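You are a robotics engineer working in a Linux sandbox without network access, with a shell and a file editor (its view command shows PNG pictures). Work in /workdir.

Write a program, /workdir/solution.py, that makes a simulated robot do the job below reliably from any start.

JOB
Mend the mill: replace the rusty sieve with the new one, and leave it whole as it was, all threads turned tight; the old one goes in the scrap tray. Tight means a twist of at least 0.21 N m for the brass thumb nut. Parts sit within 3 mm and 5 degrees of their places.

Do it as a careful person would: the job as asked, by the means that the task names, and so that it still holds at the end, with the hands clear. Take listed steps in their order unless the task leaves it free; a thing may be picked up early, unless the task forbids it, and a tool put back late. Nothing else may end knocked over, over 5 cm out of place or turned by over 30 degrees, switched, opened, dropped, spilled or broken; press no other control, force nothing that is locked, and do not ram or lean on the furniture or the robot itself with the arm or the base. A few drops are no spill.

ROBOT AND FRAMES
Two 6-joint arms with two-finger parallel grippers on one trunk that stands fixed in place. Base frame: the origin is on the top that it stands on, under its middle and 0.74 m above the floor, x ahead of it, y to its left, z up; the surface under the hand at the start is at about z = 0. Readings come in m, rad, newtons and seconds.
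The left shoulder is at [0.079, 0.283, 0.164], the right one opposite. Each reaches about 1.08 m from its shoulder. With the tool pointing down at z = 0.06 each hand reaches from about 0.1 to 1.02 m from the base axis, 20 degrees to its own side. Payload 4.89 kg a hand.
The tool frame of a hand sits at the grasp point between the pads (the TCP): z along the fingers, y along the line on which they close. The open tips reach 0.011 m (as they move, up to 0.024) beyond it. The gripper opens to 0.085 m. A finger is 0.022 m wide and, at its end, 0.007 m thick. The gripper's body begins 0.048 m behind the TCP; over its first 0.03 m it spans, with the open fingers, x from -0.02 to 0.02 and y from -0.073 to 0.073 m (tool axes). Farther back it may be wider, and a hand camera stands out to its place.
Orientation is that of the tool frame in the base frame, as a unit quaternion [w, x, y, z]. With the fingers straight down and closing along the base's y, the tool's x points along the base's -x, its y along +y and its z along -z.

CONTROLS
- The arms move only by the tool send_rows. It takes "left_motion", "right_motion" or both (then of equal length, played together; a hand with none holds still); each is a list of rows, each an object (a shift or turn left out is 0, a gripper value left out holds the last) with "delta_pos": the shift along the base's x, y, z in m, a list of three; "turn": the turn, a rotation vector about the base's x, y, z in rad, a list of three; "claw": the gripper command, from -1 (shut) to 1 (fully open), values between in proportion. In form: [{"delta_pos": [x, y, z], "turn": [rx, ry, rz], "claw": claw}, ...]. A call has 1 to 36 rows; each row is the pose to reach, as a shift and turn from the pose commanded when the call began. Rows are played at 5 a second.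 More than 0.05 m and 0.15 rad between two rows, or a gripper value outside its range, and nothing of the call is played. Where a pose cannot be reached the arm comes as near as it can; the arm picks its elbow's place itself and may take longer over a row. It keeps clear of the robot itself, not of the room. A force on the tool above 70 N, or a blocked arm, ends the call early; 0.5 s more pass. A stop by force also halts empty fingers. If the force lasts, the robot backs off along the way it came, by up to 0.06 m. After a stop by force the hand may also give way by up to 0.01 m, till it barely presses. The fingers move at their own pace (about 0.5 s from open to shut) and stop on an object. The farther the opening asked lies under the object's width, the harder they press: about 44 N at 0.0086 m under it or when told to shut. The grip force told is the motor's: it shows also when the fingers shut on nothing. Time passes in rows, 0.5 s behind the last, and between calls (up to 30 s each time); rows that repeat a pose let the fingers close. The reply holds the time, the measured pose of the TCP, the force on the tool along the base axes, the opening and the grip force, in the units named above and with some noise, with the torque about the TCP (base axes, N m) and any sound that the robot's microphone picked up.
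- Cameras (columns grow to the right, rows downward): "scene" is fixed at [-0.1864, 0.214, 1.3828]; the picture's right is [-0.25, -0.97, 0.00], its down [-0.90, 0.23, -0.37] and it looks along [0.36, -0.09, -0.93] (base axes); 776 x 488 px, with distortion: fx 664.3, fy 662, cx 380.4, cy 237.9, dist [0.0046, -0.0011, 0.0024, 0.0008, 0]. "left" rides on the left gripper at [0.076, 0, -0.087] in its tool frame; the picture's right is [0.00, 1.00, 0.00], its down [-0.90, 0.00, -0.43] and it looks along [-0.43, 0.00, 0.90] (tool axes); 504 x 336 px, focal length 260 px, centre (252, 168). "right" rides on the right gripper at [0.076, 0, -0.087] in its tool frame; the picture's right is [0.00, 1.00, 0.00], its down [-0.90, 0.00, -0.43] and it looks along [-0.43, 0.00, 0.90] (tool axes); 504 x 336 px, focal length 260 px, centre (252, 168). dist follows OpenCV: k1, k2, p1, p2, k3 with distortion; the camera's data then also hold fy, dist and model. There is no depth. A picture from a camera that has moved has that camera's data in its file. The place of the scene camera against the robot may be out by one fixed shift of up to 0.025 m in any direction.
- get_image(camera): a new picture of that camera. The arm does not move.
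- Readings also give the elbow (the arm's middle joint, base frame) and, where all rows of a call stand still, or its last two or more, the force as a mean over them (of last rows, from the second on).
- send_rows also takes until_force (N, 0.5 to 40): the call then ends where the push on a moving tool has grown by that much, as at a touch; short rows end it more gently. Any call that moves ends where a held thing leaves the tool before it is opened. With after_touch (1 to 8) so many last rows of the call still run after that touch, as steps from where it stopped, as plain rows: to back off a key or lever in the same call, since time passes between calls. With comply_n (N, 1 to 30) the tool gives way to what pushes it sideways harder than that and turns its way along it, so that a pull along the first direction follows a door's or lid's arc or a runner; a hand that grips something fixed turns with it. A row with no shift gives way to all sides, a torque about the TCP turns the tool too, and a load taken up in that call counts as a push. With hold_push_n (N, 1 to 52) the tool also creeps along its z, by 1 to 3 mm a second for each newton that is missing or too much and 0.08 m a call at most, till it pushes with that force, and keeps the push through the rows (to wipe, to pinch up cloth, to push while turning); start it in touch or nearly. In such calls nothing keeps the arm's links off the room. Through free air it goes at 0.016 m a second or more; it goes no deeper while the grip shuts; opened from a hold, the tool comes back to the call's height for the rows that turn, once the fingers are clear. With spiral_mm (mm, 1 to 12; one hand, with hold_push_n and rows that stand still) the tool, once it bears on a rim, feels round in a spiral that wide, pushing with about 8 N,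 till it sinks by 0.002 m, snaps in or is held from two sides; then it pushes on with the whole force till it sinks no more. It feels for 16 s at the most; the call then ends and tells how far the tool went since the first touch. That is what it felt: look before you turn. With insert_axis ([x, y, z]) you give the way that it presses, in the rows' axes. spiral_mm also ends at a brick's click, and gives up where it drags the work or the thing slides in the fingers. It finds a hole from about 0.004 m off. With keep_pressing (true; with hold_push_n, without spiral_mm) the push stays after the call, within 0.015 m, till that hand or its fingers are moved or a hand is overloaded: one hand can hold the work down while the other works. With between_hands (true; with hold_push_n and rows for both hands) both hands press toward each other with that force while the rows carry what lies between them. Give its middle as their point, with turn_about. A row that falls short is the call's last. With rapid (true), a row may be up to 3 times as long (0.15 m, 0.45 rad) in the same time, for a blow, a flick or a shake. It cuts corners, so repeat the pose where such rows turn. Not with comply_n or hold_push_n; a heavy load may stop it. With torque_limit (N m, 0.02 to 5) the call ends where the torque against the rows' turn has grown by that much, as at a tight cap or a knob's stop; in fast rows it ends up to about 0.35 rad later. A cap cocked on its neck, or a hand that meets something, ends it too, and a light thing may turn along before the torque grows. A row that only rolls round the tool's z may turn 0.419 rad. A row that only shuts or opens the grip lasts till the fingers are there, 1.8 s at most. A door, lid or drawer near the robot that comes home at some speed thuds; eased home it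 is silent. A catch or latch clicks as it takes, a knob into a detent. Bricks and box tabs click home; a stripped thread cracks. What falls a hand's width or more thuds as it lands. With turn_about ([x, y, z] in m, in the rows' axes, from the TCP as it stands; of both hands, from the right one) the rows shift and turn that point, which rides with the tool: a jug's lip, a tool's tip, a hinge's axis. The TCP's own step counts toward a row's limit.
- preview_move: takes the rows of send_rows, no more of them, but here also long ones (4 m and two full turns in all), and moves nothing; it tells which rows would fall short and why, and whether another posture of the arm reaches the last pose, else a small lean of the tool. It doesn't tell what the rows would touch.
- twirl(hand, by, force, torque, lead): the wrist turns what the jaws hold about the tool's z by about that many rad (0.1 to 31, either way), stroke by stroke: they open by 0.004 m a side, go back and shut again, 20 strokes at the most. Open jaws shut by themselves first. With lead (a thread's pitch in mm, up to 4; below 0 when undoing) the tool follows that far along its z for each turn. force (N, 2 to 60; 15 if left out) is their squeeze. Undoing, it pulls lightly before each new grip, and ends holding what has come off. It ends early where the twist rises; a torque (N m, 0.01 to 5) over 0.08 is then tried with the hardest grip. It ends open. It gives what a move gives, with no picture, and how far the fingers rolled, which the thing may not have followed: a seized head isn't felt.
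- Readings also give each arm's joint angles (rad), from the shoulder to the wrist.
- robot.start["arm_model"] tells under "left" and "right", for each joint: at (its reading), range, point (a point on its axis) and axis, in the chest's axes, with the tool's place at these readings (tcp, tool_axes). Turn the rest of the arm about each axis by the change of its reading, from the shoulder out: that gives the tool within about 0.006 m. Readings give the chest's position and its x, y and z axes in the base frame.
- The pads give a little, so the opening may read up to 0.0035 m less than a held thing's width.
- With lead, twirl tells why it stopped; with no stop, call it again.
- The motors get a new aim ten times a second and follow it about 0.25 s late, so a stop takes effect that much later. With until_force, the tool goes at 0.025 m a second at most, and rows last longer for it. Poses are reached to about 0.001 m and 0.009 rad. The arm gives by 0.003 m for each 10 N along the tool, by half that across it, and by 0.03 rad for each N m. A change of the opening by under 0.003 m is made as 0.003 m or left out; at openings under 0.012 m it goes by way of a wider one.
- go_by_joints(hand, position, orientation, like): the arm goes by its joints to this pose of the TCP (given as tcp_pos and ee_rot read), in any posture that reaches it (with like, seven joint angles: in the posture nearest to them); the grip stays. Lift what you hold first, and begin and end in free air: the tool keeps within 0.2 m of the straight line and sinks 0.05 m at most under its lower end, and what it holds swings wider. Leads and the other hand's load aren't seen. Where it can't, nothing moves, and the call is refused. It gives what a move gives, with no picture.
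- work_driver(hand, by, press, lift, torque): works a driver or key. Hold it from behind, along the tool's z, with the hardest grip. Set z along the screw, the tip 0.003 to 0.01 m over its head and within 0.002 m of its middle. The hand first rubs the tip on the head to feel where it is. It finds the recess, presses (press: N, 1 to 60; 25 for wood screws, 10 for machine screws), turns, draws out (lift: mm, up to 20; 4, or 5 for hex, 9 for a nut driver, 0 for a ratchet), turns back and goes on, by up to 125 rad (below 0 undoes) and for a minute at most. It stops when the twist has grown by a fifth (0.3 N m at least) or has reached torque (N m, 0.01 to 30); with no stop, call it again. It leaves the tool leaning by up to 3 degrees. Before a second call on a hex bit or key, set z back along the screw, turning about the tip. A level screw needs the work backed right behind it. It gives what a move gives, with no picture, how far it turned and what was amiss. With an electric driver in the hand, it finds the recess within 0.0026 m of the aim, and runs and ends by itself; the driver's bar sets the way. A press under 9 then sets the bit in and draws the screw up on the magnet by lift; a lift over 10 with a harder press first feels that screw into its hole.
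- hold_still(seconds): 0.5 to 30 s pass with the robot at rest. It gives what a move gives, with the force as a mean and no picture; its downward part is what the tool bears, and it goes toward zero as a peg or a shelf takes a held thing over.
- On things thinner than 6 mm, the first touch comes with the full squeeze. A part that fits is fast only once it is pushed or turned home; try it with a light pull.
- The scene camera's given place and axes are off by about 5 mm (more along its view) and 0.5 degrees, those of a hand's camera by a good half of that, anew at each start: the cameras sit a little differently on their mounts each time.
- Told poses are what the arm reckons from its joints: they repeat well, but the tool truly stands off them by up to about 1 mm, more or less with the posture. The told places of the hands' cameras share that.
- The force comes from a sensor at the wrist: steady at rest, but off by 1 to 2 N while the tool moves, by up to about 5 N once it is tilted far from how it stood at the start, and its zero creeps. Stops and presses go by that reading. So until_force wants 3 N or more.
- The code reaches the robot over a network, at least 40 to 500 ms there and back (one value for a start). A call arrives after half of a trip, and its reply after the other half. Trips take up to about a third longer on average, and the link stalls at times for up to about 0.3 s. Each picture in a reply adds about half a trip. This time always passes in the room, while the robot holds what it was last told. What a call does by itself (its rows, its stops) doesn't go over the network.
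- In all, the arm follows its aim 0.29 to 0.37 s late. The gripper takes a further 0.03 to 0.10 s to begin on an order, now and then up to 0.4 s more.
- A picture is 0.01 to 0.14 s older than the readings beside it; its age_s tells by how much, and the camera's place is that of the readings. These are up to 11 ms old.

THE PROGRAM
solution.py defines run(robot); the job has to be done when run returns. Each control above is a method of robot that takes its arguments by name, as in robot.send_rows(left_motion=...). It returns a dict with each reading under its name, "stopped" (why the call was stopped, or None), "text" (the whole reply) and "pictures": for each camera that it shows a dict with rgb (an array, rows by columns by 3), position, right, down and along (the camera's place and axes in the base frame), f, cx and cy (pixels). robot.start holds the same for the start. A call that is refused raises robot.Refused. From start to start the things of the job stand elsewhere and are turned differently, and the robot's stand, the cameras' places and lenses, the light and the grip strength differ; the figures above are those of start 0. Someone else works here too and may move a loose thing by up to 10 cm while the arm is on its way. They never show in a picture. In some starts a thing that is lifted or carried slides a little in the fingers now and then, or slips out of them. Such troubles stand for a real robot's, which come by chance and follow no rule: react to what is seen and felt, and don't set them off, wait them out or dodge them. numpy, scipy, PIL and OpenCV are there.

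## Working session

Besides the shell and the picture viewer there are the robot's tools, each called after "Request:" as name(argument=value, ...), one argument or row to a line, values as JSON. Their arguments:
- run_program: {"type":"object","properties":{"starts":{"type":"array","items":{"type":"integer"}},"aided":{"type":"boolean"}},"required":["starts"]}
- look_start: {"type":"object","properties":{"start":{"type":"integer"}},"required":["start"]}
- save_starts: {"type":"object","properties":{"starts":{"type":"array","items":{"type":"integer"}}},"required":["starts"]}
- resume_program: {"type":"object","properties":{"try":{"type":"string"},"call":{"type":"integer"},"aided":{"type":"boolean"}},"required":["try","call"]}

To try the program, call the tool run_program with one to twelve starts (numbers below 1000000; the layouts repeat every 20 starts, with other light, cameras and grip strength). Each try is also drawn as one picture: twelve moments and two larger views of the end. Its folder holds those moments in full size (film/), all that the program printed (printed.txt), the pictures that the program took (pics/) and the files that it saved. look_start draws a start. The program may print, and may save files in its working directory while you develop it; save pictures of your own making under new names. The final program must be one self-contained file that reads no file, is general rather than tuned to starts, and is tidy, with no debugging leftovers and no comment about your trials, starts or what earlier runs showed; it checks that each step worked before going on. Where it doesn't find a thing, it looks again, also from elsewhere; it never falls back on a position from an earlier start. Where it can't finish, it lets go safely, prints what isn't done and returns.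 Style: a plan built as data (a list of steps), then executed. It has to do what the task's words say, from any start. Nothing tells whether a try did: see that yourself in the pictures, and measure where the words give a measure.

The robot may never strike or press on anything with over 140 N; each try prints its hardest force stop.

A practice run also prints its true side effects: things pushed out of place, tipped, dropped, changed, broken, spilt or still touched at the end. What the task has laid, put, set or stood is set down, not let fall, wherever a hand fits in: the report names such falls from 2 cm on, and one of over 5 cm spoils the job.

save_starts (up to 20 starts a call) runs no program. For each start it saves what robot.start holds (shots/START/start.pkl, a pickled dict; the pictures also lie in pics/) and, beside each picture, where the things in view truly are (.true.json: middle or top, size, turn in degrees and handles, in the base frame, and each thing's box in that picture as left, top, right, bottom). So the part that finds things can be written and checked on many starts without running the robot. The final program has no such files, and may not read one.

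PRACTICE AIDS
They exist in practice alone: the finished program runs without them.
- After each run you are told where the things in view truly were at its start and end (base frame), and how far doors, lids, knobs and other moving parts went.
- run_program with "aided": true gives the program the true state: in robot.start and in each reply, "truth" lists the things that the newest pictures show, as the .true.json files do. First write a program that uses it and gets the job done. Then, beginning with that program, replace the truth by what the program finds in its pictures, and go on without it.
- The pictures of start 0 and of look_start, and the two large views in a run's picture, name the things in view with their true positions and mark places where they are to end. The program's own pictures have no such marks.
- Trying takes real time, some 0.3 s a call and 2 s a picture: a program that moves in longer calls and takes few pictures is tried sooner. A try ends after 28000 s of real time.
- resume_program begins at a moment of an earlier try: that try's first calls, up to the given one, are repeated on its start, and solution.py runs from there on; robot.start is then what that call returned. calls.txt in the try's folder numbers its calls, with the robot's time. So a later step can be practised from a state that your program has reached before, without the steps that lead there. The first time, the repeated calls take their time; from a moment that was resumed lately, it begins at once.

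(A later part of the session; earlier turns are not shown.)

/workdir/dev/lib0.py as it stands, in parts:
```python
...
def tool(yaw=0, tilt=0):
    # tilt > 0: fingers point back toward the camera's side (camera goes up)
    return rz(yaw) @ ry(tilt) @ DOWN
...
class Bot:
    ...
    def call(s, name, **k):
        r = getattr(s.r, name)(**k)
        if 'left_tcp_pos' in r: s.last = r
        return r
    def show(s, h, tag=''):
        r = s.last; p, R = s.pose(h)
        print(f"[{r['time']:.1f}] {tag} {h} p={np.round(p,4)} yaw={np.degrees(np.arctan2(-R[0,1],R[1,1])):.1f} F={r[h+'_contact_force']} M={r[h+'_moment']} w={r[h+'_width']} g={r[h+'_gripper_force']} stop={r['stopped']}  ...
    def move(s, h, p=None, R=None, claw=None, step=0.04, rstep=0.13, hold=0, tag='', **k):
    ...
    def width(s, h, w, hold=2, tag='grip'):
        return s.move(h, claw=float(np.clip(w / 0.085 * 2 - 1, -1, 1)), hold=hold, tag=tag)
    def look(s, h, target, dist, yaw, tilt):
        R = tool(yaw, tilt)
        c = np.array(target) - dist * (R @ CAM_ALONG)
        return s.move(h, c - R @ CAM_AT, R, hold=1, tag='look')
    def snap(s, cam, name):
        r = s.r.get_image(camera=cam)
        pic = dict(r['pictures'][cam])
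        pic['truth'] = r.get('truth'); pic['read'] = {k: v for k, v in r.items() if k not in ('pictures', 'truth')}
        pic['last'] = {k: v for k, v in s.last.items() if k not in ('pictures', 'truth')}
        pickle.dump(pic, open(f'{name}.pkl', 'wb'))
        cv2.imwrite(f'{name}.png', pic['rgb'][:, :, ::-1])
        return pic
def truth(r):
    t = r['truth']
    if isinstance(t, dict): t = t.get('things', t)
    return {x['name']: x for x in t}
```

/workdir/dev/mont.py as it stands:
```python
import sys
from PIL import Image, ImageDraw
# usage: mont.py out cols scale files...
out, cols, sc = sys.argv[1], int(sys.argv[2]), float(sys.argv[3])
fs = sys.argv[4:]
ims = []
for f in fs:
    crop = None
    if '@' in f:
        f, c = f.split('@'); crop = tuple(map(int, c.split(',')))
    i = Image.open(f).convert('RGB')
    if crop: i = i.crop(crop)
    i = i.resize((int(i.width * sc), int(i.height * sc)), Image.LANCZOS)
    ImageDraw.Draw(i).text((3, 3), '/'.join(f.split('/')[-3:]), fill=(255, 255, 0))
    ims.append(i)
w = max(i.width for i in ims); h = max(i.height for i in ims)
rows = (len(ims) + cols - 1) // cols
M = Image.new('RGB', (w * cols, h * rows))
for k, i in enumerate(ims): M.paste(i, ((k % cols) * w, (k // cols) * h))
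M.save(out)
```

Request:
run_program(
  starts=[2],
  aided=true,
)

```text
start 2: the program ran to its end; ended at 251 s after 40 calls; force stops 0; side effects: vm nut is still touched; picture: runs/003_start2/film.png
truly, at the start (base frame, m): vegetable mill bowl middle [0.317, 0.02, 0.085], turned -88.0 degrees; new sieve middle [0.242, 0.183, 0.024], turned -88.0 degrees; mill crank middle [0.294, -0.022, 0.114], turned -88.0 degrees; brass thumb nut middle [0.294, -0.005, 0.146], turned -88.0 degrees; rusty sieve middle [0.294, -0.005, 0.06], turned -88.0 degrees; scrap top [0.277, -0.231, 0.016], turned -88.0 degrees; leaflet middle [0.655, -0.02, 0.133], turned -90.0 degrees; mill board middle [0.354, -0.003, 0.006], turned -88.0 degrees; cheese mill middle [0.885, -0.338, 0.245], turned 90.0 degrees
truly, at the end (base frame, m): vegetable mill bowl middle [0.314, 0.018, 0.085], turned -88.0 degrees; new sieve middle [0.242, 0.183, 0.024], turned -88.0 degrees; mill crank middle [0.292, -0.024, 0.114], turned -88.0 degrees; brass thumb nut middle [0.291, -0.007, 0.2], turned 106.0 degrees; rusty sieve middle [0.291, -0.007, 0.06], turned -88.0 degrees; scrap top [0.277, -0.231, 0.016], turned -88.0 degrees; mill board middle [0.354, -0.003, 0.006], turned -88.0 degrees; scrap tray middle [0.277, -0.231, 0.021], turned -88.0 degrees; leaflet middle [0.655, -0.02, 0.133], turned -90.0 degrees
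1, -0.003, 1.0, 0.001]
right_contact_force: [-0.2, -1.0, 1.8]
right_mean force: [0.23, -0.5, 0.75]
right_moment: [0.01, 0.09, -0.03]
right_width: 0.0319
right_gripper_force: 19.6
right_joint angles: [0.773, 0.021, 0.0, 2.03, 2.054, 1.573, 0.764]
right_elbow: [0.061, -0.409, 0.5891]
right joints allow a turn about the tool's z of: [2.269, -3.84]
chest position: [-0.0, -0.0001, 0.1638]
chest axes: [[1.0, 0.0, 0.0], [0.0, 1.0, 0.0], [0.0, 0.0, 1.0]]
[91.9] twirl right p=[ 0.2931 -0.0065  0.168 ] yaw=148.0 F=[0.1, -0.2, 0.5] M=[0.02, 0.0, 0.0] w=0.048 g=0.1 stop=None 
['time: 91.9', 'fingers rolled: -12.008', 'strokes: 5'] ['stopped', 'text', 'time', 'fingers rolled', 'strokes', 'truth', 'pictures']
[('vegetable mill bowl', [0.316, 0.019, 0.085], -88.0, 0), ('mill crank', [0.294, -0.023, 0.114], -87.0, 1), ('brass thumb nut', [0.293, -0.006, 0.149], -120.0, 0)]
[157.4] twirl right p=[ 0.2918 -0.0065  0.1706] yaw=115.6 F=[0.6, -0.2, 0.2] M=[0.02, 0.09, 0.0] w=0.048 g=0.0 stop=None 
['time: 157.4', 'fingers rolled: -12.008', 'strokes: 5'] ['stopped', 'text', 'time', 'fingers rolled', 'strokes', 'truth', 'pictures']
[('vegetable mill bowl', [0.315, 0.019, 0.085], -88.0, 0), ('mill crank', [0.293, -0.023, 0.114], -87.0, 1), ('brass thumb nut', [0.292, -0.006, 0.151], -152.0, 0)]
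[223.1] twirl right p=[ 0.2908 -0.0062  0.1734] yaw=82.3 F=[0.5, -0.2, 0.0] M=[0.02, 0.08, 0.01] w=0.048 g=0.0 stop=None 
['time: 223.1', 'fingers rolled: -12.008', 'strokes: 5'] ['stopped', 'text', 'time', 'fingers rolled', 'strokes', 'truth', 'pictures']
[('vegetable mill bowl', [0.314, 0.018, 0.085], -88.0, 0), ('mill crank', [0.292, -0.024, 0.114], -88.0, 1), ('brass thumb nut', [0.291, -0.006, 0.153], 176.0, 0)]
[246.9] twirl right p=[ 0.29   -0.0068  0.1793] yaw=-167.8 F=[0.4, 0.1, -0.4] M=[-0.03, 0.07, -0.01] w=0.0319 g=34.7 stop=it has come off its thread and is still held 
['time: 246.9', 'fingers rolled: -5.061', 'strokes: 3', 'stopped: it has come off its thread and is still held'] ['stopped', 'text', 'time', 'fingers rolled', 'strokes', 'truth', 'pictures']
[('vegetable mill bowl', [0.314, 0.018, 0.085], -88.0, 0), ('mill crank', [0.292, -0.024, 0.114], -88.0, 1), ('brass thumb nut', [0.291, -0.007, 0.159], 106.0, 1)]
[249.0]  err=[ 0.2 -0.2  0.5] right p=[ 0.2902 -0.007   0.2198] yaw=-167.8 F=[0.2, -0.4, -0.4] M=[0.03, 0.03, 0.01] w=0.0319 g=35.1 stop=None 
[250.9]  right p=[ 0.2902 -0.007   0.2198] yaw=-167.8 F=[0.5, -0.4, -0.5] M=[0.02, 0.06, 0.0] w=0.0319 g=34.6 stop=None
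```

```bash
cd /workdir; grep -E "TOUCH|grip" runs/003_start2/printed.txt | head -20; cat runs/003_start2/calls.txt | tail -22 | cut -c1-200; cd runs/003_start2; python3 ../../dev/mont.py ../../v/a.png 3 1 pre.png grip.png tw1.png tw2.png tw3.png lifted.png
```

```text
[10.7] TOUCH err=[-0.5  0.2  7.2] right p=[ 0.4235 -0.1848  0.0222] yaw=-0.0 F=[0.4, 0.0, 1.0] M=[0.01, 0.05, 0.0] w=0.0853 g=0.1 stop=stopped in row 14 (right hand): the force on the tool changed by as much as was asked; the commanded pose now lies on the row's line, as far along as the tool got 
[16.6] TOUCH err=[ 0.3 -0.1 18.9] right p=[ 0.4243 -0.1851  0.0339] yaw=-0.1 F=[0.5, -0.3, 1.1] M=[0.06, 0.04, 0.0] w=0.04 g=0.1 stop=stopped in row 8 (right hand): the force on the tool changed by as much as was asked; the commanded pose now lies on the row's line, as far along as the tool got 
[22.4] TOUCH err=[ 0.1  0.  20. ] right p=[ 0.4241 -0.185   0.035 ] yaw=0.0 F=[0.5, -0.2, 0.9] M=[0.01, 0.06, 0.01] w=0.0301 g=0.1 stop=stopped in row 7 (right hand): the force on the tool changed by as much as was asked; the commanded pose now lies on the row's line, as far along as the tool got 
[28.3] TOUCH err=[-0.2  0.  20.4] right p=[ 0.4238 -0.185   0.0354] yaw=-0.1 F=[0.5, -0.1, 0.8] M=[0.01, 0.11, 0.0] w=0.0201 g=0.0 stop=stopped in row 7 (right hand): the force on the tool changed by as much as was asked; the commanded pose now lies on the row's line, as far along as the tool got 
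[30.9] grip err=[ 0.1  0.2 -0.1] right p=[ 0.4241 -0.1848  0.0499] yaw=0.5 F=[0.2, 0.3, 0.1] M=[-0.06, 0.04, -0.01] w=0.0499 g=0.0 stop=None 
[38.5] grip err=[-0.3 -0.4  0.1] right p=[ 0.2937 -0.0054  0.1661] yaw=0.3 F=[-0.2, -1.0, 1.8] M=[0.01, 0.09, -0.03] w=0.0319 g=19.6 stop=None 
left_gripper_force: 0.0
right_gripper_force: 19.6
19 30.9 s send_rows
20 32.7 s send_rows
21 34.6 s send_rows
22 36.2 s send_rows
23 36.5 s get_image
24 38.5 s send_rows
25 38.7 s get_image
26 91.9 s twirl
27 92.1 s get_image
28 92.3 s get_image
29 157.4 s twirl
30 157.6 s get_image
31 157.8 s get_image
32 223.1 s twirl
33 223.3 s get_image
34 223.6 s get_image
35 246.9 s twirl
36 247.1 s get_image
37 247.4 s get_image
38 249.0 s send_rows
39 249.2 s get_image
40 250.9 s hold_still
```

View /workdir/v/a.png

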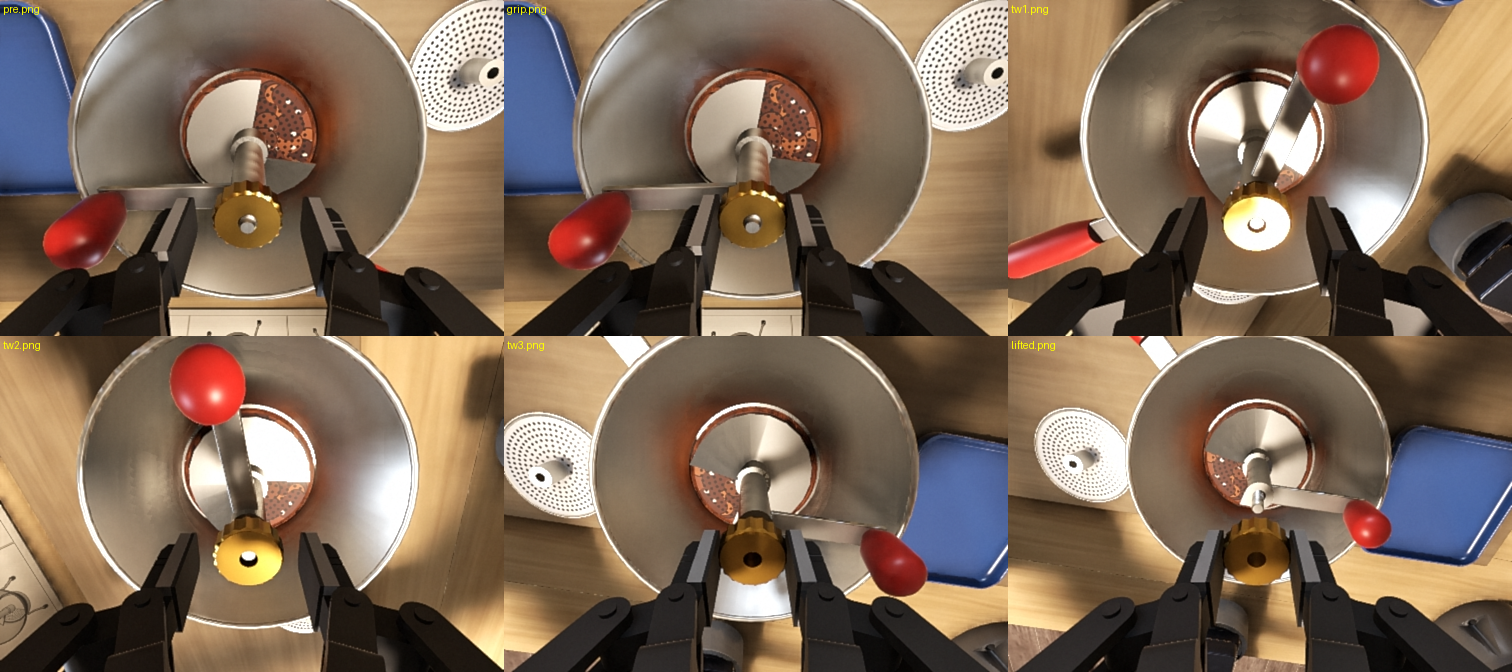

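```bash
cd /workdir; cat >> dev/lib0.py <<'EOF'
def where(robot, names=('brass thumb nut','mill crank','vegetable mill bowl','rusty sieve','new sieve'), cams=('scene',)):
    T = {}
    for c in cams: T.update(truth(robot.get_image(camera=c)))
    print('   TRUE', [(k[:9], v['centre'], v['yaw'], v['tilt']) for k, v in T.items() if k in names])
    return T
EOF
cat > dev/e3.py <<'EOF'
def run(robot):
    b = Bot(robot)
    n = np.array([0.2910,-0.0070])
    h='right'
    b.move(h,[n[0],n[1],0.23],tool(100),claw=-0.45)
    b.move(h,[n[0],n[1],0.23],tool(0))
    b.move(h,[n[0]+0.13,n[1]-0.12,0.23],tool(0))
    b.move(h,[n[0]+0.13,n[1]-0.12,0.05],tool(0),hold=2); b.snap(h,'nut_held')
    b.move(h,[n[0]+0.13,n[1]-0.12,0.03],tool(0),step=0.002,until_force=3,tag='TOUCH')
    b.width(h,0.05); b.snap(h,'nut_set')
    b.move(h,[n[0]+0.13,n[1]-0.12,0.08],tool(0),hold=1); b.snap(h,'nut_above')
    b.move(h,[n[0]+0.13,n[1]-0.12,0.22],tool(0))
    b.move(h,[n[0],n[1],0.22],tool(-90),hold=1); b.snap(h,'crank_above')
    b.width(h,0.04)
    b.move(h,[n[0],n[1],0.138],tool(-90),hold=2,until_force=8); b.snap(h,'crank_pre')
    b.width(h,0.0,hold=4); b.snap(h,'crank_grip'); where(robot)
    b.call('hold_still',seconds=1); b.show(h)
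    b.move(h,[n[0],n[1],0.17],tool(-90),step=0.005,hold=3,until_force=10); b.snap(h,'crank_l1')
    b.move(h,[n[0],n[1],0.26],tool(-90),step=0.005,hold=3,until_force=10); b.snap(h,'crank_l2'); where(robot)
    b.call('hold_still',seconds=1); b.show(h); print(b.last['right_mean force'])
    # side views of the crank from the other hand
    b.move(h,[n[0]+0.1,n[1]-0.05,0.30],tool(-90),hold=1)
    b.move('left',[n[0]+0.1,0.3,0.3],tool(-90,-40))
    b.look('left',[n[0]+0.1,n[1]-0.05,0.26],0.25,-90,-60); b.snap('left','crank_side1')
    b.move(h,[n[0]+0.1,n[1]-0.05,0.30],tool(0),hold=1); b.snap('left','crank_side2')
    b.move(h,[n[0]+0.1,n[1]-0.05,0.30],tool(90),hold=1); b.snap('left','crank_side3')
    b.move(h,[n[0]+0.1,n[1]-0.05,0.30],tool(180-1),hold=1); b.snap('left','crank_side4')
    b.move(h,[n[0]+0.1,n[1]-0.05,0.30],tool(45),hold=1)
    b.move(h,[n[0]+0.12,-0.35,0.30],tool(-90),hold=1)
    h='left'
    b.move(h,[n[0],0.2,0.25],tool(0,30))
    b.width(h,0.04)
    tip=lambda p,R: np.array(p)-0.0234*R[:,2]
    R=tool(0,30)
    b.move(h,tip([n[0]-0.004,n[1],0.20],R),R,hold=1); b.snap(h,'sv_above')
    b.move(h,tip([n[0]-0.004,n[1],0.147],R),R,hold=1); b.snap(h,'sv_post')
    b.move(h,tip([n[0]-0.004,n[1],0.09],R),R,step=0.01,hold=1,until_force=4); b.snap(h,'sv_mid')
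    b.move(h,tip([n[0]-0.004,n[1],0.05],R),R,step=0.002,hold=1,until_force=4,tag='TOUCH'); b.snap(h,'sv_touch'); b.snap('scene','sc')
    p,R=b.cmd[h]
    b.move(h,p+[0,0,0.002],hold=1)
    b.width(h,0.0,hold=4); b.snap(h,'sv_grip'); where(robot)
    b.move(h,p+[0,0,0.03],step=0.005,hold=3,until_force=10); b.snap(h,'sv_l1')
    b.move(h,p+[0,0,0.13],step=0.005,hold=3,until_force=10); b.snap(h,'sv_l2'); where(robot)
    b.call('hold_still',seconds=1); b.show(h); print(b.last['left_mean force'])
EOF
cat dev/lib0.py dev/e3.py > solution.py
```

```text
(no output)
```

Request:
resume_program(
  try="003_start2",
  call=40,
  aided=true,
)

```text
start 2: the program ran to its end; ended at 356 s after 59 calls; force stops 0; side effects: vm bowl is still touched; picture: runs/004_start2/film.png
truly, at the start (base frame, m): vegetable mill bowl middle [0.317, 0.02, 0.085], turned -88.0 degrees; new sieve middle [0.242, 0.183, 0.024], turned -88.0 degrees; mill crank middle [0.294, -0.022, 0.114], turned -88.0 degrees; brass thumb nut middle [0.294, -0.005, 0.146], turned -88.0 degrees; rusty sieve middle [0.294, -0.005, 0.06], turned -88.0 degrees; scrap top [0.277, -0.231, 0.016], turned -88.0 degrees; leaflet middle [0.655, -0.02, 0.133], turned -90.0 degrees; mill board middle [0.354, -0.003, 0.006], turned -88.0 degrees; cheese mill middle [0.885, -0.338, 0.245], turned 90.0 degrees
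truly, at the end (base frame, m): vegetable mill bowl middle [0.425, -0.337, 0.208], turned -71.0 degrees; new sieve middle [0.242, 0.183, 0.024], turned -88.0 degrees; mill crank middle [0.419, -0.373, 0.248], turned -61.0 degrees; brass thumb nut middle [0.422, -0.127, 0.021], turned -86.0 degrees; rusty sieve middle [0.41, -0.373, 0.192], turned -71.0 degrees; scrap top [0.277, -0.231, 0.016], turned -88.0 degrees; mill board middle [0.354, -0.003, 0.006], turned -88.0 degrees; scrap tray middle [0.277, -0.231, 0.021], turned -88.0 degrees; leaflet middle [0.655, -0.02, 0.133], turned -90.0 degrees
 -0.01] w=0.0071 g=34.9 stop=None 
[312.9]  err=[-0.3 -0.3 -0.3] right p=[ 0.3907 -0.0573  0.2997] yaw=178.7 F=[0.3, -0.1, -6.8] M=[0.1, 0.08, 0.01] w=0.0071 g=34.7 stop=None 
[317.8]  err=[ 0.1 -0.1  0.2] right p=[ 0.3911 -0.0571  0.3002] yaw=45.0 F=[0.2, 0.0, -6.8] M=[-0.06, -0.03, 0.01] w=0.0071 g=34.9 stop=None 
[322.5]  err=[0.  0.1 0.1] right p=[ 0.411  -0.3499  0.3001] yaw=-90.2 F=[-0.1, 0.1, -6.8] M=[-0.03, 0.06, 0.0] w=0.0071 g=35.1 stop=None 
[326.7]  err=[-0.6 -0.1 -0.3] left p=[0.2904 0.1999 0.2497] yaw=-0.1 F=[0.8, -0.8, 2.1] M=[0.07, -0.07, -0.05] w=0.0853 g=0.1 stop=None 
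[328.3] grip err=[-0.6  0.  -0.5] left p=[0.2904 0.2    0.2495] yaw=-0.0 F=[0.6, -0.7, 2.2] M=[0.06, -0.11, -0.04] w=0.0403 g=0.1 stop=None 
[330.5]  err=[-0.3 -0.1 -0.3] left p=[ 0.2984 -0.0071  0.22  ] yaw=-0.1 F=[0.1, -0.4, 2.0] M=[0.0, -0.12, 0.0] w=0.0403 g=0.0 stop=None 
[332.1]  err=[ 0.1  0.  -0.2] left p=[ 0.2988 -0.007   0.1671] yaw=-0.0 F=[0.3, -0.7, 2.1] M=[0.05, -0.13, -0.03] w=0.0403 g=0.1 stop=None 
[335.6]  err=[ 0.   0.  -0.4] left p=[ 0.2987 -0.007   0.1099] yaw=-0.0 F=[0.3, -0.4, 2.0] M=[0.02, -0.13, 0.0] w=0.0403 g=0.1 stop=None 
[340.9] TOUCH err=[ 0.2 -0.2  0.1] left p=[ 0.2989 -0.0072  0.0704] yaw=-0.0 F=[0.3, -0.6, 2.3] M=[0.02, -0.15, -0.02] w=0.0403 g=0.0 stop=None 
[342.7]  err=[ 0.1 -0.3  0.1] left p=[ 0.2988 -0.0073  0.0724] yaw=-0.0 F=[0.4, -0.5, 2.1] M=[0.02, -0.12, -0.01] w=0.0403 g=0.1 stop=None 
[344.6] grip err=[ 0.2 -0.3  0. ] left p=[ 0.2989 -0.0073  0.0723] yaw=-0.0 F=[0.4, -0.5, 1.9] M=[0.02, -0.12, -0.02] w=0.0 g=24.5 stop=None 
   TRUE [('vegetable', [0.425, -0.337, 0.208], -71.0, 15), ('new sieve', [0.242, 0.183, 0.024], -88.0, 0), ('mill cran', [0.419, -0.373, 0.248], -61.0, 14), ('brass thu', [0.422, -0.127, 0.021], -86.0, 0), ('rusty sie', [0.41, -0.373, 0.192], -71.0, 15)]
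[347.7]  err=[ 0.   0.3 -0.2] left p=[ 0.2987 -0.0067  0.1001] yaw=-0.0 F=[0.5, -0.8, 1.5] M=[0.06, -0.06, -0.05] w=0.0 g=24.7 stop=None 
[353.5]  err=[-0.1  0.5 -0.6] left p=[ 0.2986 -0.0065  0.1997] yaw=-0.0 F=[0.2, -0.4, 1.7] M=[0.02, -0.12, -0.02] w=0.0 g=24.4 stop=None 
   TRUE [('vegetable', [0.425, -0.337, 0.208], -71.0, 15), ('new sieve', [0.242, 0.183, 0.024], -88.0, 0), ('mill cran', [0.419, -0.373, 0.248], -61.0, 14), ('brass thu', [0.422, -0.127, 0.021], -86.0, 0), ('rusty sie', [0.41, -0.373, 0.192], -71.0, 15)]
[355.7]  left p=[ 0.2986 -0.0064  0.1997] yaw=-0.0 F=[0.1, -0.8, 1.6] M=[0.07, -0.11, -0.06] w=0.0 g=24.5 stop=None 
[0.22, -0.51, 1.67]
```

```bash
cd /workdir; ls runs; cat runs/004*/printed.txt | cut -c1-260 | head -30
```

```text
002_start2
003_start2
004_start2
[254.3]  err=[-0.3  0.8 -0.6] right p=[ 0.2907 -0.0062  0.2294] yaw=100.2 F=[0.5, -0.4, -0.2] M=[0.04, 0.06, 0.0] w=0.0319 g=35.0 stop=None 
[257.9]  err=[-0.2  0.8 -0.7] right p=[ 0.2908 -0.0062  0.2293] yaw=0.2 F=[0.2, -0.2, -0.5] M=[0.03, 0.03, 0.02] w=0.0319 g=35.0 stop=None 
[259.6]  err=[-0.3 -0.4 -0.4] right p=[ 0.4207 -0.1274  0.2296] yaw=0.3 F=[-0.1, 0.4, 0.0] M=[-0.06, 0.0, 0.0] w=0.0319 g=35.0 stop=None 
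[261.8]  err=[-0.8  0.4 -0.4] right p=[ 0.4202 -0.1266  0.0496] yaw=0.3 F=[0.4, -0.1, 0.2] M=[0.0, 0.07, 0.01] w=0.0319 g=34.9 stop=None 
[264.2] TOUCH err=[ 0.2  0.2 10.8] right p=[ 0.4212 -0.1268  0.0408] yaw=0.3 F=[0.0, -0.1, 0.8] M=[0.01, 0.09, 0.0] w=0.0319 g=35.3 stop=stopped in row 7 (right hand): the force on the tool changed by as much as was asked; the commanded pose now lies on the ro
[266.2] grip err=[0. 0. 0.] right p=[ 0.4212 -0.1268  0.0408] yaw=0.3 F=[0.3, -0.2, 0.6] M=[0.01, 0.06, 0.0] w=0.0499 g=0.2 stop=None 
[267.6]  err=[-0.2 -0.2  0.3] right p=[ 0.4208 -0.1272  0.0803] yaw=-0.2 F=[0.5, 0.2, 0.1] M=[-0.04, 0.07, -0.01] w=0.0499 g=0.1 stop=None 
[269.5]  err=[-0.3 -0.2  0.1] right p=[ 0.4207 -0.1272  0.2201] yaw=-0.2 F=[0.5, 0.2, -0.1] M=[-0.03, 0.08, 0.0] w=0.0499 g=0.0 stop=None 
[273.1]  err=[-0.5 -0.7  0. ] right p=[ 0.2905 -0.0077  0.22  ] yaw=-90.2 F=[0.7, -0.3, 0.2] M=[0.04, 0.1, 0.01] w=0.0499 g=0.0 stop=None 
[274.9] grip err=[-1.   0.1  0.1] right p=[ 0.29   -0.0069  0.2201] yaw=-90.2 F=[0.6, -0.3, 0.5] M=[0.06, 0.1, 0.01] w=0.04 g=0.0 stop=None 
[279.6]  err=[-0.3 -0.4  0.5] right p=[ 0.2907 -0.0074  0.1385] yaw=-90.2 F=[0.1, 0.0, 0.4] M=[0.0, 0.02, 0.01] w=0.0397 g=0.1 stop=None 
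[282.0] grip err=[-0.4 -0.4  0.6] right p=[ 0.2906 -0.0074  0.1386] yaw=-90.2 F=[0.1, 0.3, 0.5] M=[-0.02, 0.1, 0.01] w=0.0201 g=34.7 stop=None 
   TRUE [('vegetable', [0.314, 0.018, 0.085], -88.0, 0), ('new sieve', [0.242, 0.183, 0.024], -88.0, 0), ('mill cran', [0.292, -0.024, 0.114], -88.0, 1), ('rusty sie', [0.291, -0.007, 0.06], -88.0, 0)]
[284.2]  right p=[ 0.2907 -0.0074  0.1386] yaw=-90.2 F=[0.3, 0.2, 0.4] M=[0.0, 0.11, 0.01] w=0.0201 g=34.7 stop=None 
[286.9]  err=[-0.6 -0.6  0.2] right p=[ 0.2904 -0.0076  0.1702] yaw=-90.2 F=[-1.8, -1.5, 0.1] M=[0.02, 0.13, 0.0] w=0.0077 g=34.4 stop=None 
[292.2]  err=[-0.2 -0.2 -0.3] right p=[ 0.2908 -0.0072  0.2597] yaw=-90.2 F=[0.1, 0.0, -7.2] M=[-0.08, 0.14, 0.0] w=0.0077 g=35.2 stop=None 
   TRUE [('vegetable', [0.313, 0.011, 0.171], -88.0, 7), ('new sieve', [0.242, 0.183, 0.024], -88.0, 0), ('mill cran', [0.292, -0.028, 0.205], -85.0, 5), ('rusty sie', [0.289, -0.017, 0.15], -88.0, 7)]
[294.4]  right p=[ 0.2908 -0.0072  0.2597] yaw=-90.2 F=[-0.2, 0.1, -6.8] M=[-0.09, 0.09, -0.01] w=0.0077 g=34.7 stop=None 
[0.21, 0.03, -7.18]
[295.9]  err=[ 0.4 -0.1  0.1] right p=[ 0.3914 -0.0571  0.3001] yaw=-90.2 F=[0.2, 0.2, -6.8] M=[-0.08, 0.16, 0.01] w=0.0077 g=34.6 stop=None 
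[299.4]  err=[-0.4  0.3  0.3] left p=[0.3906 0.3003 0.3003] yaw=-90.0 F=[0.8, -0.2, -0.5] M=[-0.01, 0.11, -0.03] w=0.0853 g=0.1 stop=None 
[301.5] look err=[-0.2 -0.4  0.1] left p=[0.3908 0.0785 0.3022] yaw=-90.0 F=[0.4, -0.9, -1.1] M=[-0.04, 0.08, -0.02] w=0.0853 g=0.0 stop=None 
[305.4]  err=[-0.2 -0.4  0.5] right p=[ 0.3908 -0.0574  0.3005] yaw=-0.2 F=[0.2, -0.2, -7.3] M=[-0.09, 0.0, 0.01] w=0.0077 g=35.0 stop=None 
[309.3]  err=[ 0.  -0.4  0.1] right p=[ 0.391  -0.0574  0.3001] yaw=89.6 F=[0.8, -0.3, -6.8] M=[0.07, 0.01, -0.01] w=0.0071 g=34.9 stop=None 
[312.9]  err=[-0.3 -0.3 -0.3] right p=[ 0.3907 -0.0573  0.2997] yaw=178.7 F=[0.3, -0.1, -6.8] M=[0.1, 0.08, 0.01] w=0.0071 g=34.7 stop=None 
[317.8]  err=[ 0.1 -0.1  0.2] right p=[ 0.3911 -0.0571  0.3002] yaw=45.0 F=[0.2, 0.0, -6.8] M=[-0.06, -0.03, 0.01] w=0.0071 g=34.9 stop=None 
[322.5]  err=[0.  0.1 0.1] right p=[ 0.411  -0.3499  0.3001] yaw=-90.2 F=[-0.1, 0.1, -6.8] M=[-0.03, 0.06, 0.0] w=0.0071 g=35.1 stop=None 
[326.7]  err=[-0.6 -0.1 -0.3] left p=[0.2904 0.1999 0.2497] yaw=-0.1 F=[0.8, -0.8, 2.1] M=[0.07, -0.07, -0.05] w=0.0853 g=0.1 stop=None 
[328.3] grip err=[-0.6  0.  -0.5] left p=[0.2904 0.2    0.2495] yaw=-0.0 F=[0.6, -0.7, 2.2] M=[0.06, -0.11, -0.04] w=0.0403 g=0.1 stop=None 
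[330.5]  err=[-0.3 -0.1 -0.3] left p=[ 0.2984 -0.0071  0.22  ] yaw=-0.1 F=[0.1, -0.4, 2.0] M=[0.0, -0.12, 0.0] w=0.0403 g=0.0 stop=None 
```

```bash
cd /workdir/runs/004_start2; python3 ../../dev/mont.py ../../v/a.png 3 1 crank_above.png crank_pre.png crank_grip.png crank_l1.png nut_set.png nut_above.png crank_side1.png crank_side2.png crank_side3.png
```

```text
(no output)
```

View /workdir/v/a.png

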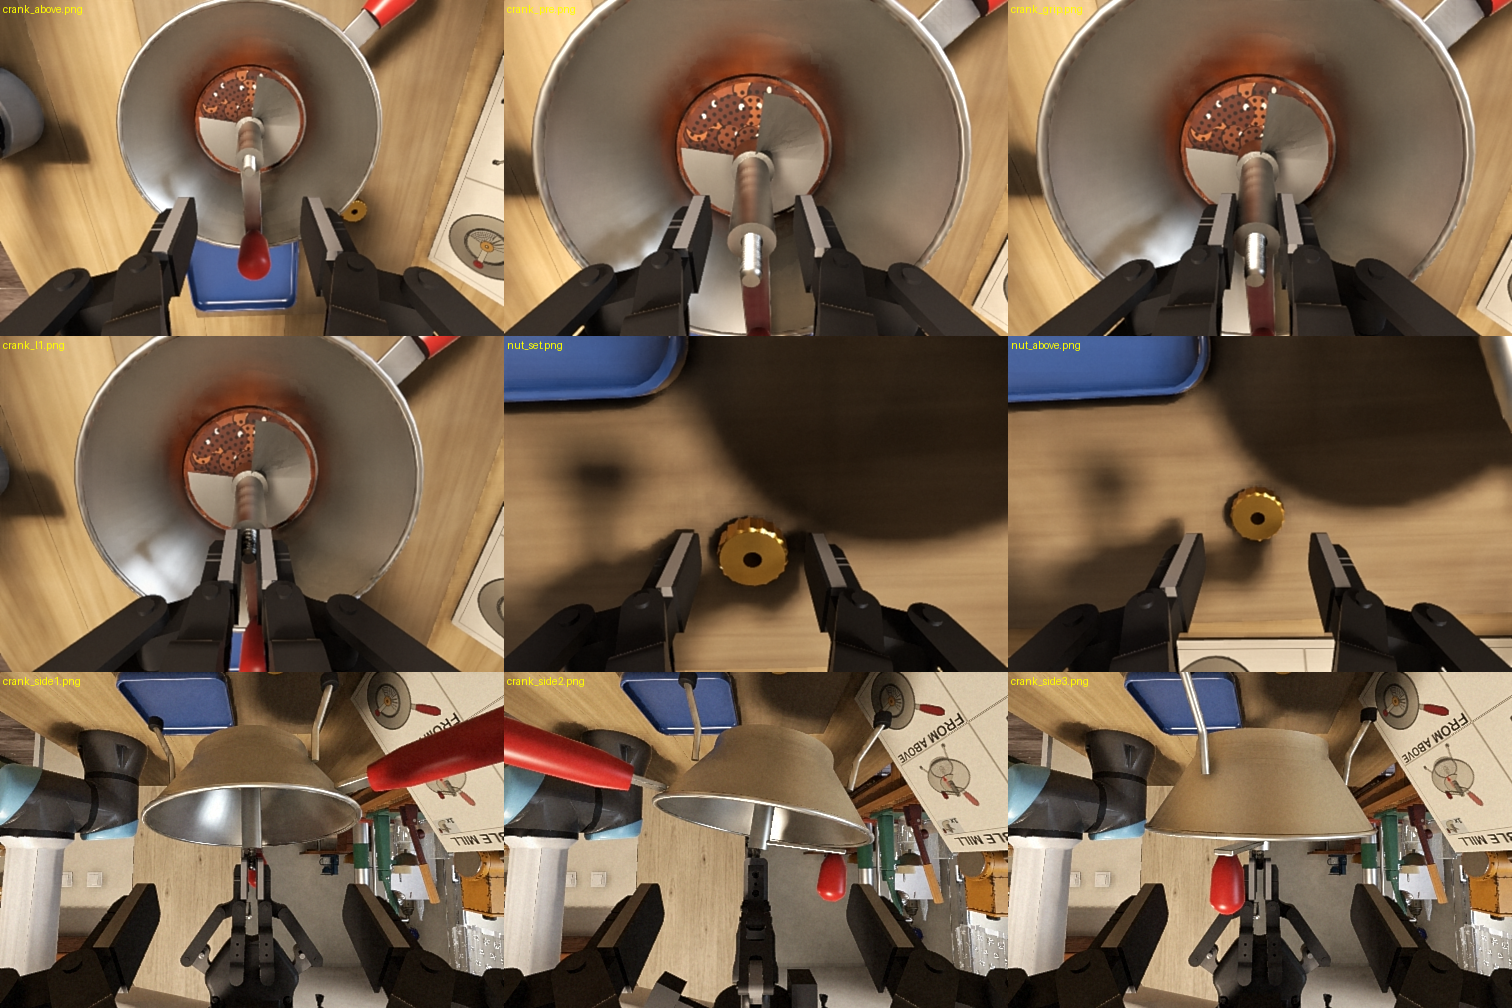

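```bash
cd /workdir; sed -n 38,64p runs/004_start2/calls.txt | tr '\n' ';'; cat > dev/e4.py <<'EOF'
def run(robot):
    b = Bot(robot)
    h='right'
    b.show(h)
    p,R=b.cmd[h]
    for i in range(1,9):
        r=b.move(h,p+[0,0,0.005*i],step=0.005,hold=2); print(r.get('right_mean force'), [l for l in r['text'].split('\n') if not l.startswith(('left_','right','chest','time'))])
        b.snap(h,f'l{i}'); where(robot,('mill crank',),(h,))
        if r['right_width']<0.015: break
EOF
cat dev/lib0.py dev/e4.py > solution.py
```

```text
38 249.0 s send_rows;39 249.2 s get_image;40 250.9 s hold_still;41 254.3 s send_rows;42 257.9 s send_rows;43 259.6 s send_rows;44 261.8 s send_rows;45 262.0 s get_image;46 264.2 s send_rows;47 266.2 s send_rows;48 266.3 s get_image;49 267.6 s send_rows;50 267.8 s get_image;51 269.5 s send_rows;52 273.1 s send_rows;53 273.2 s get_image;54 274.9 s send_rows;55 279.6 s send_rows;56 279.8 s get_image;57 282.0 s send_rows;58 282.2 s get_image;59 282.4 s get_image;60 284.2 s hold_still;61 286.9 s send_rows;62 287.1 s get_image;63 292.2 s send_rows;64 292.4 s get_image;
```

Request:
resume_program(
  try="004_start2",
  call=60,
  aided=true,
)

```text
start 2: the program ran to its end; ended at 301 s after 24 calls; force stops 0; side effects: vm crank is still touched; picture: runs/005_start2/film.png
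truly, at the start (base frame, m): vegetable mill bowl middle [0.317, 0.02, 0.085], turned -88.0 degrees; new sieve middle [0.242, 0.183, 0.024], turned -88.0 degrees; mill crank middle [0.294, -0.022, 0.114], turned -88.0 degrees; brass thumb nut middle [0.294, -0.005, 0.146], turned -88.0 degrees; rusty sieve middle [0.294, -0.005, 0.06], turned -88.0 degrees; scrap top [0.277, -0.231, 0.016], turned -88.0 degrees; leaflet middle [0.655, -0.02, 0.133], turned -90.0 degrees; mill board middle [0.354, -0.003, 0.006], turned -88.0 degrees; cheese mill middle [0.885, -0.338, 0.245], turned 90.0 degrees
truly, at the end (base frame, m): vegetable mill bowl middle [0.314, 0.018, 0.085], turned -88.0 degrees; new sieve middle [0.242, 0.183, 0.024], turned -88.0 degrees; mill crank middle [0.292, -0.024, 0.153], turned -88.0 degrees; brass thumb nut middle [0.422, -0.127, 0.021], turned -86.0 degrees; rusty sieve middle [0.291, -0.007, 0.06], turned -88.0 degrees; scrap top [0.277, -0.231, 0.016], turned -88.0 degrees; mill board middle [0.354, -0.003, 0.006], turned -88.0 degrees; scrap tray middle [0.277, -0.231, 0.021], turned -88.0 degrees; leaflet middle [0.655, -0.02, 0.133], turned -90.0 degrees
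[284.2]  right p=[ 0.2908 -0.0074  0.1385] yaw=-90.2 F=[0.3, 0.2, 0.4] M=[0.0, 0.11, 0.01] w=0.0201 g=35.1 stop=None 
[285.8]  err=[-0.4 -0.1 -0.8] right p=[ 0.2904 -0.0075  0.1427] yaw=-90.2 F=[0.3, 0.0, -1.5] M=[0.02, 0.05, 0.01] w=0.0201 g=34.4 stop=None 
[0.12, -0.11, -1.27] []
   TRUE [('mill cran', [0.292, -0.024, 0.118], -88.0, 1)]
[287.8]  err=[-0.3 -0.1 -0.6] right p=[ 0.2905 -0.0075  0.1479] yaw=-90.2 F=[0.7, -0.4, -1.4] M=[0.08, 0.12, 0.0] w=0.0201 g=34.5 stop=None 
[0.48, -0.17, -1.16] []
   TRUE [('mill cran', [0.292, -0.024, 0.123], -88.0, 1)]
[289.9]  err=[-0.4 -0.1 -0.4] right p=[ 0.2904 -0.0075  0.1531] yaw=-90.2 F=[0.3, 0.0, -1.4] M=[0.01, 0.04, -0.01] w=0.0201 g=34.6 stop=None 
[0.29, -0.08, -1.28] []
   TRUE [('mill cran', [0.292, -0.024, 0.128], -88.0, 1)]
[291.8]  err=[-0.4  0.  -0.5] right p=[ 0.2904 -0.0074  0.158 ] yaw=-90.2 F=[0.6, 0.1, -1.2] M=[0.01, 0.1, -0.01] w=0.0201 g=34.9 stop=None 
[0.44, 0.13, -1.14] []
   TRUE [('mill cran', [0.292, -0.024, 0.133], -88.0, 1)]
[293.9]  err=[-0.2  0.1 -0.6] right p=[ 0.2906 -0.0073  0.1629] yaw=-90.2 F=[0.2, -0.3, -1.6] M=[0.0, 0.08, 0.01] w=0.0201 g=35.2 stop=None 
[0.16, -0.32, -1.43] []
   TRUE [('mill cran', [0.292, -0.024, 0.138], -88.0, 1)]
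[296.0]  err=[-0.1 -0.1 -0.9] right p=[ 0.2907 -0.0075  0.1676] yaw=-90.2 F=[0.2, 0.2, -1.4] M=[-0.02, 0.04, -0.01] w=0.0201 g=34.8 stop=None 
[0.18, 0.01, -1.37] []
   TRUE [('mill cran', [0.292, -0.024, 0.143], -88.0, 1)]
[298.1]  err=[-0.5 -0.1 -0.4] right p=[ 0.2903 -0.0075  0.1731] yaw=-90.2 F=[0.2, -0.3, -1.4] M=[0.07, 0.03, 0.01] w=0.0201 g=34.7 stop=None 
[0.24, -0.27, -1.3] []
   TRUE [('mill cran', [0.292, -0.024, 0.148], -88.0, 1)]
[300.2]  err=[-0.1  0.3 -0.7] right p=[ 0.2907 -0.0071  0.1778] yaw=-90.2 F=[0.3, 0.0, -1.4] M=[0.01, 0.06, -0.01] w=0.0201 g=34.8 stop=None 
[0.46, 0.1, -1.47] []
   TRUE [('mill cran', [0.292, -0.024, 0.153], -88.0, 1)]
```

```bash
cd /workdir; cat runs/005*/printed.txt | cut -c1-260 | head -30
```

```text
[284.2]  right p=[ 0.2908 -0.0074  0.1385] yaw=-90.2 F=[0.3, 0.2, 0.4] M=[0.0, 0.11, 0.01] w=0.0201 g=35.1 stop=None 
[285.8]  err=[-0.4 -0.1 -0.8] right p=[ 0.2904 -0.0075  0.1427] yaw=-90.2 F=[0.3, 0.0, -1.5] M=[0.02, 0.05, 0.01] w=0.0201 g=34.4 stop=None 
[0.12, -0.11, -1.27] []
   TRUE [('mill cran', [0.292, -0.024, 0.118], -88.0, 1)]
[287.8]  err=[-0.3 -0.1 -0.6] right p=[ 0.2905 -0.0075  0.1479] yaw=-90.2 F=[0.7, -0.4, -1.4] M=[0.08, 0.12, 0.0] w=0.0201 g=34.5 stop=None 
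[0.48, -0.17, -1.16] []
   TRUE [('mill cran', [0.292, -0.024, 0.123], -88.0, 1)]
[289.9]  err=[-0.4 -0.1 -0.4] right p=[ 0.2904 -0.0075  0.1531] yaw=-90.2 F=[0.3, 0.0, -1.4] M=[0.01, 0.04, -0.01] w=0.0201 g=34.6 stop=None 
[0.29, -0.08, -1.28] []
   TRUE [('mill cran', [0.292, -0.024, 0.128], -88.0, 1)]
[291.8]  err=[-0.4  0.  -0.5] right p=[ 0.2904 -0.0074  0.158 ] yaw=-90.2 F=[0.6, 0.1, -1.2] M=[0.01, 0.1, -0.01] w=0.0201 g=34.9 stop=None 
[0.44, 0.13, -1.14] []
   TRUE [('mill cran', [0.292, -0.024, 0.133], -88.0, 1)]
[293.9]  err=[-0.2  0.1 -0.6] right p=[ 0.2906 -0.0073  0.1629] yaw=-90.2 F=[0.2, -0.3, -1.6] M=[0.0, 0.08, 0.01] w=0.0201 g=35.2 stop=None 
[0.16, -0.32, -1.43] []
   TRUE [('mill cran', [0.292, -0.024, 0.138], -88.0, 1)]
[296.0]  err=[-0.1 -0.1 -0.9] right p=[ 0.2907 -0.0075  0.1676] yaw=-90.2 F=[0.2, 0.2, -1.4] M=[-0.02, 0.04, -0.01] w=0.0201 g=34.8 stop=None 
[0.18, 0.01, -1.37] []
   TRUE [('mill cran', [0.292, -0.024, 0.143], -88.0, 1)]
[298.1]  err=[-0.5 -0.1 -0.4] right p=[ 0.2903 -0.0075  0.1731] yaw=-90.2 F=[0.2, -0.3, -1.4] M=[0.07, 0.03, 0.01] w=0.0201 g=34.7 stop=None 
[0.24, -0.27, -1.3] []
   TRUE [('mill cran', [0.292, -0.024, 0.148], -88.0, 1)]
[300.2]  err=[-0.1  0.3 -0.7] right p=[ 0.2907 -0.0071  0.1778] yaw=-90.2 F=[0.3, 0.0, -1.4] M=[0.01, 0.06, -0.01] w=0.0201 g=34.8 stop=None 
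[0.46, 0.1, -1.47] []
   TRUE [('mill cran', [0.292, -0.024, 0.153], -88.0, 1)]
```

```bash
cd /workdir; tail -1 runs/005_start2/calls.txt; python3 - <<'EOF'
s=open('dev/lib0.py').read()
s=s.replace('''stop={r['stopped']} ")''','''{str(r['stopped'] or '')[:90]}")''')
open('dev/lib0.py','w').write(s)
EOF
cat > dev/e5.py <<'EOF'
def run(robot):
    b = Bot(robot)
    n = np.array([0.2910,-0.0070])
    h='right'
    b.move(h,[n[0],n[1],0.26],tool(-90),step=0.005,hold=1,until_force=4); b.snap(h,'crank_l2'); where(robot)
    if b.last['right_width']<0.015: return
    b.move(h,[n[0]+0.1,n[1]-0.05,0.30],tool(-90),hold=1)
    b.move('left',[n[0]+0.1,0.3,0.3],tool(-90,-40))
    b.look('left',[n[0]+0.1,n[1]-0.05,0.255],0.22,-90,-64); b.snap('left','crank_side1')
    b.move(h,[n[0]+0.1,n[1]-0.05,0.30],tool(0),hold=1); b.snap('left','crank_side2')
    b.move(h,[n[0]+0.1,n[1]-0.05,0.30],tool(90),hold=1); b.snap('left','crank_side3')
    b.move(h,[n[0]+0.1,n[1]-0.05,0.30],tool(180-1),hold=1); b.snap('left','crank_side4')
    b.move(h,[n[0]+0.1,n[1]-0.05,0.30],tool(45))
    b.move(h,[n[0]+0.13,-0.25,0.30],tool(-90))
    b.move(h,[n[0]+0.13,-0.25,0.115],tool(-90),hold=1)
    b.move(h,[n[0]+0.13,-0.25,0.08],step=0.002,until_force=3,tag='TOUCH'); b.snap(h,'crank_touch'); where(robot,('mill crank',),(h,))
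    b.width(h,0.03,hold=5); b.snap(h,'crank_rel1'); where(robot,('mill crank',),(h,))
    b.width(h,0.085,hold=5); b.snap(h,'crank_rel2'); where(robot,('mill crank',),(h,))
    b.move(h,[n[0]+0.13,-0.25,0.2],tool(-90),hold=1); b.snap(h,'crank_rel3'); where(robot,('mill crank',),(h,))
    b.move(h,[n[0]+0.13,-0.40,0.3],tool(0))
    h='left'
    b.move(h,[n[0],0.2,0.25],tool(0,30),claw=-0.06)
    tip=lambda p,R: np.array(p)-0.0234*R[:,2]
    R=tool(0,30)
    b.move(h,tip([n[0]-0.004,n[1],0.20],R),R,hold=1); b.snap(h,'sv_above')
    b.move(h,tip([n[0]-0.004,n[1],0.147],R),R,hold=1); b.snap(h,'sv_post')
    b.move(h,tip([n[0]-0.004,n[1],0.09],R),R,step=0.01,hold=1,until_force=4); b.snap(h,'sv_mid')
    b.move(h,tip([n[0]-0.004,n[1],0.05],R),R,step=0.002,hold=1,until_force=3,tag='TOUCH'); b.snap(h,'sv_touch'); b.snap('scene','sc')
    p,R=b.cmd[h]
    b.move(h,p+[0,0,0.002],hold=1)
    b.width(h,0.0,hold=4); b.snap(h,'sv_grip'); where(robot)
    b.move(h,p+[0,0,0.03],step=0.005,hold=3,until_force=4); b.snap(h,'sv_l1')
    if b.last['left_width']<0.015: return
    b.move(h,p+[0,0,0.13],step=0.005,hold=3,until_force=4); b.snap(h,'sv_l2'); where(robot)
    b.call('hold_still',seconds=1); b.show(h); print(b.last['left_mean force'])
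EOF
cat dev/lib0.py dev/e5.py > solution.py
```

```text
84 300.7 s get_image
```

Request:
resume_program(
  try="005_start2",
  call=84,
  aided=true,
)

```text
start 2: the program ran to its end; ended at 380 s after 49 calls; force stops 0; side effects: vm bowl is still touched; picture: runs/006_start2/film.png
truly, at the start (base frame, m): vegetable mill bowl middle [0.317, 0.02, 0.085], turned -88.0 degrees; new sieve middle [0.242, 0.183, 0.024], turned -88.0 degrees; mill crank middle [0.294, -0.022, 0.114], turned -88.0 degrees; brass thumb nut middle [0.294, -0.005, 0.146], turned -88.0 degrees; rusty sieve middle [0.294, -0.005, 0.06], turned -88.0 degrees; scrap top [0.277, -0.231, 0.016], turned -88.0 degrees; leaflet middle [0.655, -0.02, 0.133], turned -90.0 degrees; mill board middle [0.354, -0.003, 0.006], turned -88.0 degrees; cheese mill middle [0.885, -0.338, 0.245], turned 90.0 degrees
truly, at the end (base frame, m): vegetable mill bowl middle [0.31, 0.016, 0.087], turned -87.0 degrees; new sieve middle [0.242, 0.183, 0.024], turned -88.0 degrees; mill crank middle [0.422, -0.267, 0.072], turned -88.0 degrees; brass thumb nut middle [0.422, -0.127, 0.021], turned -86.0 degrees; rusty sieve middle [0.286, -0.01, 0.063], turned -80.0 degrees; scrap top [0.277, -0.231, 0.016], turned -88.0 degrees; mill board middle [0.354, -0.003, 0.006], turned -88.0 degrees; scrap tray middle [0.277, -0.231, 0.021], turned -88.0 degrees; leaflet middle [0.655, -0.02, 0.133], turned -90.0 degrees
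 0)]
[344.1] grip err=[ 0.1  0.  -0.1] right p=[ 0.4207 -0.2495  0.0962] yaw=-90.1 F=[0.7, -0.4, 0.7] M=[0.04, 0.11, 0.01] w=0.0853 g=0.1 
   TRUE [('mill cran', [0.422, -0.267, 0.072], -88.0, 0)]
[346.3]  err=[ 0.  -0.2  0.8] right p=[ 0.421  -0.2502  0.2008] yaw=-90.1 F=[0.5, -0.2, -0.2] M=[0.0, 0.08, -0.01] w=0.0853 g=0.0 
   TRUE [('mill cran', [0.422, -0.267, 0.072], -88.0, 0)]
[350.1]  err=[ 0.1 -0.3  0.3] right p=[ 0.4211 -0.4003  0.3003] yaw=0.1 F=[0.2, 0.0, 0.1] M=[-0.03, 0.04, 0.0] w=0.0853 g=0.1 
[354.3]  err=[-0.2  0.6 -0.2] left p=[0.2908 0.2006 0.2498] yaw=-0.1 F=[0.4, -0.6, 1.7] M=[0.04, -0.1, -0.03] w=0.0397 g=0.1 
[356.5]  err=[-0.1  0.  -0.1] left p=[ 0.2986 -0.007   0.2202] yaw=-0.3 F=[0.4, -0.6, 2.2] M=[0.02, -0.13, -0.01] w=0.0397 g=0.1 
[358.2]  err=[-0.1  0.6 -0.3] left p=[ 0.2986 -0.0064  0.167 ] yaw=-0.1 F=[0.6, -0.8, 2.4] M=[0.07, -0.12, -0.03] w=0.0397 g=0.0 
[361.7]  err=[-0.2  0.1 -0.5] left p=[ 0.2985 -0.0069  0.1098] yaw=-0.1 F=[0.3, -0.6, 2.2] M=[0.03, -0.13, 0.0] w=0.0397 g=0.1 
[366.6] TOUCH err=[0.4 0.  4.5] left p=[ 0.2991 -0.007   0.0748] yaw=-0.1 F=[0.0, -0.4, 2.4] M=[0.0, -0.11, -0.01] w=0.0397 g=0.1 stopped in row 20 (left hand): the force on the tool changed by as much as was asked; the 
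[368.4]  err=[-0.1  0.1 -0.1] left p=[ 0.299  -0.0069  0.0767] yaw=-0.1 F=[0.1, -0.3, 1.9] M=[-0.02, -0.13, 0.01] w=0.0397 g=0.0 
[370.3] grip err=[-0.1  0.1 -0.1] left p=[ 0.299  -0.0069  0.0767] yaw=-0.1 F=[0.1, -0.5, 1.4] M=[0.0, -0.1, -0.01] w=0.0201 g=34.7 
   TRUE [('vegetable', [0.314, 0.018, 0.085], -88.0, 0), ('new sieve', [0.242, 0.183, 0.024], -88.0, 0), ('mill cran', [0.422, -0.267, 0.072], -88.0, 0), ('brass thu', [0.422, -0.127, 0.021], -86.0, 0), ('rusty sie', [0.291, -0.007, 0.06], -88.0, 0)]
[373.5]  err=[-0.5  0.5  0. ] left p=[ 0.2986 -0.0065  0.1048] yaw=-0.1 F=[0.4, -0.7, 0.9] M=[0.05, -0.08, -0.04] w=0.0201 g=34.5 
[377.6]  err=[ -1.9  -1.1 -30.2] left p=[ 0.2972 -0.0081  0.1746] yaw=-0.2 F=[-3.3, -4.7, 7.4] M=[-0.06, -0.01, 0.01] w=0.0077 g=34.8 stopped in row 16 (left hand): the force on the tool changed by as much as was asked; the 
   TRUE [('vegetable', [0.31, 0.016, 0.087], -87.0, 2), ('new sieve', [0.242, 0.183, 0.024], -88.0, 0), ('mill cran', [0.422, -0.267, 0.072], -88.0, 0), ('brass thu', [0.422, -0.127, 0.021], -86.0, 0), ('rusty sie', [0.286, -0.009, 0.063], -80.0, 2)]
[379.8]  left p=[ 0.2977 -0.0084  0.1746] yaw=-0.1 F=[-3.7, -4.7, 6.9] M=[-0.05, 0.02, 0.05] w=0.0077 g=34.2 
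[-3.83, -4.82, 6.93]
```

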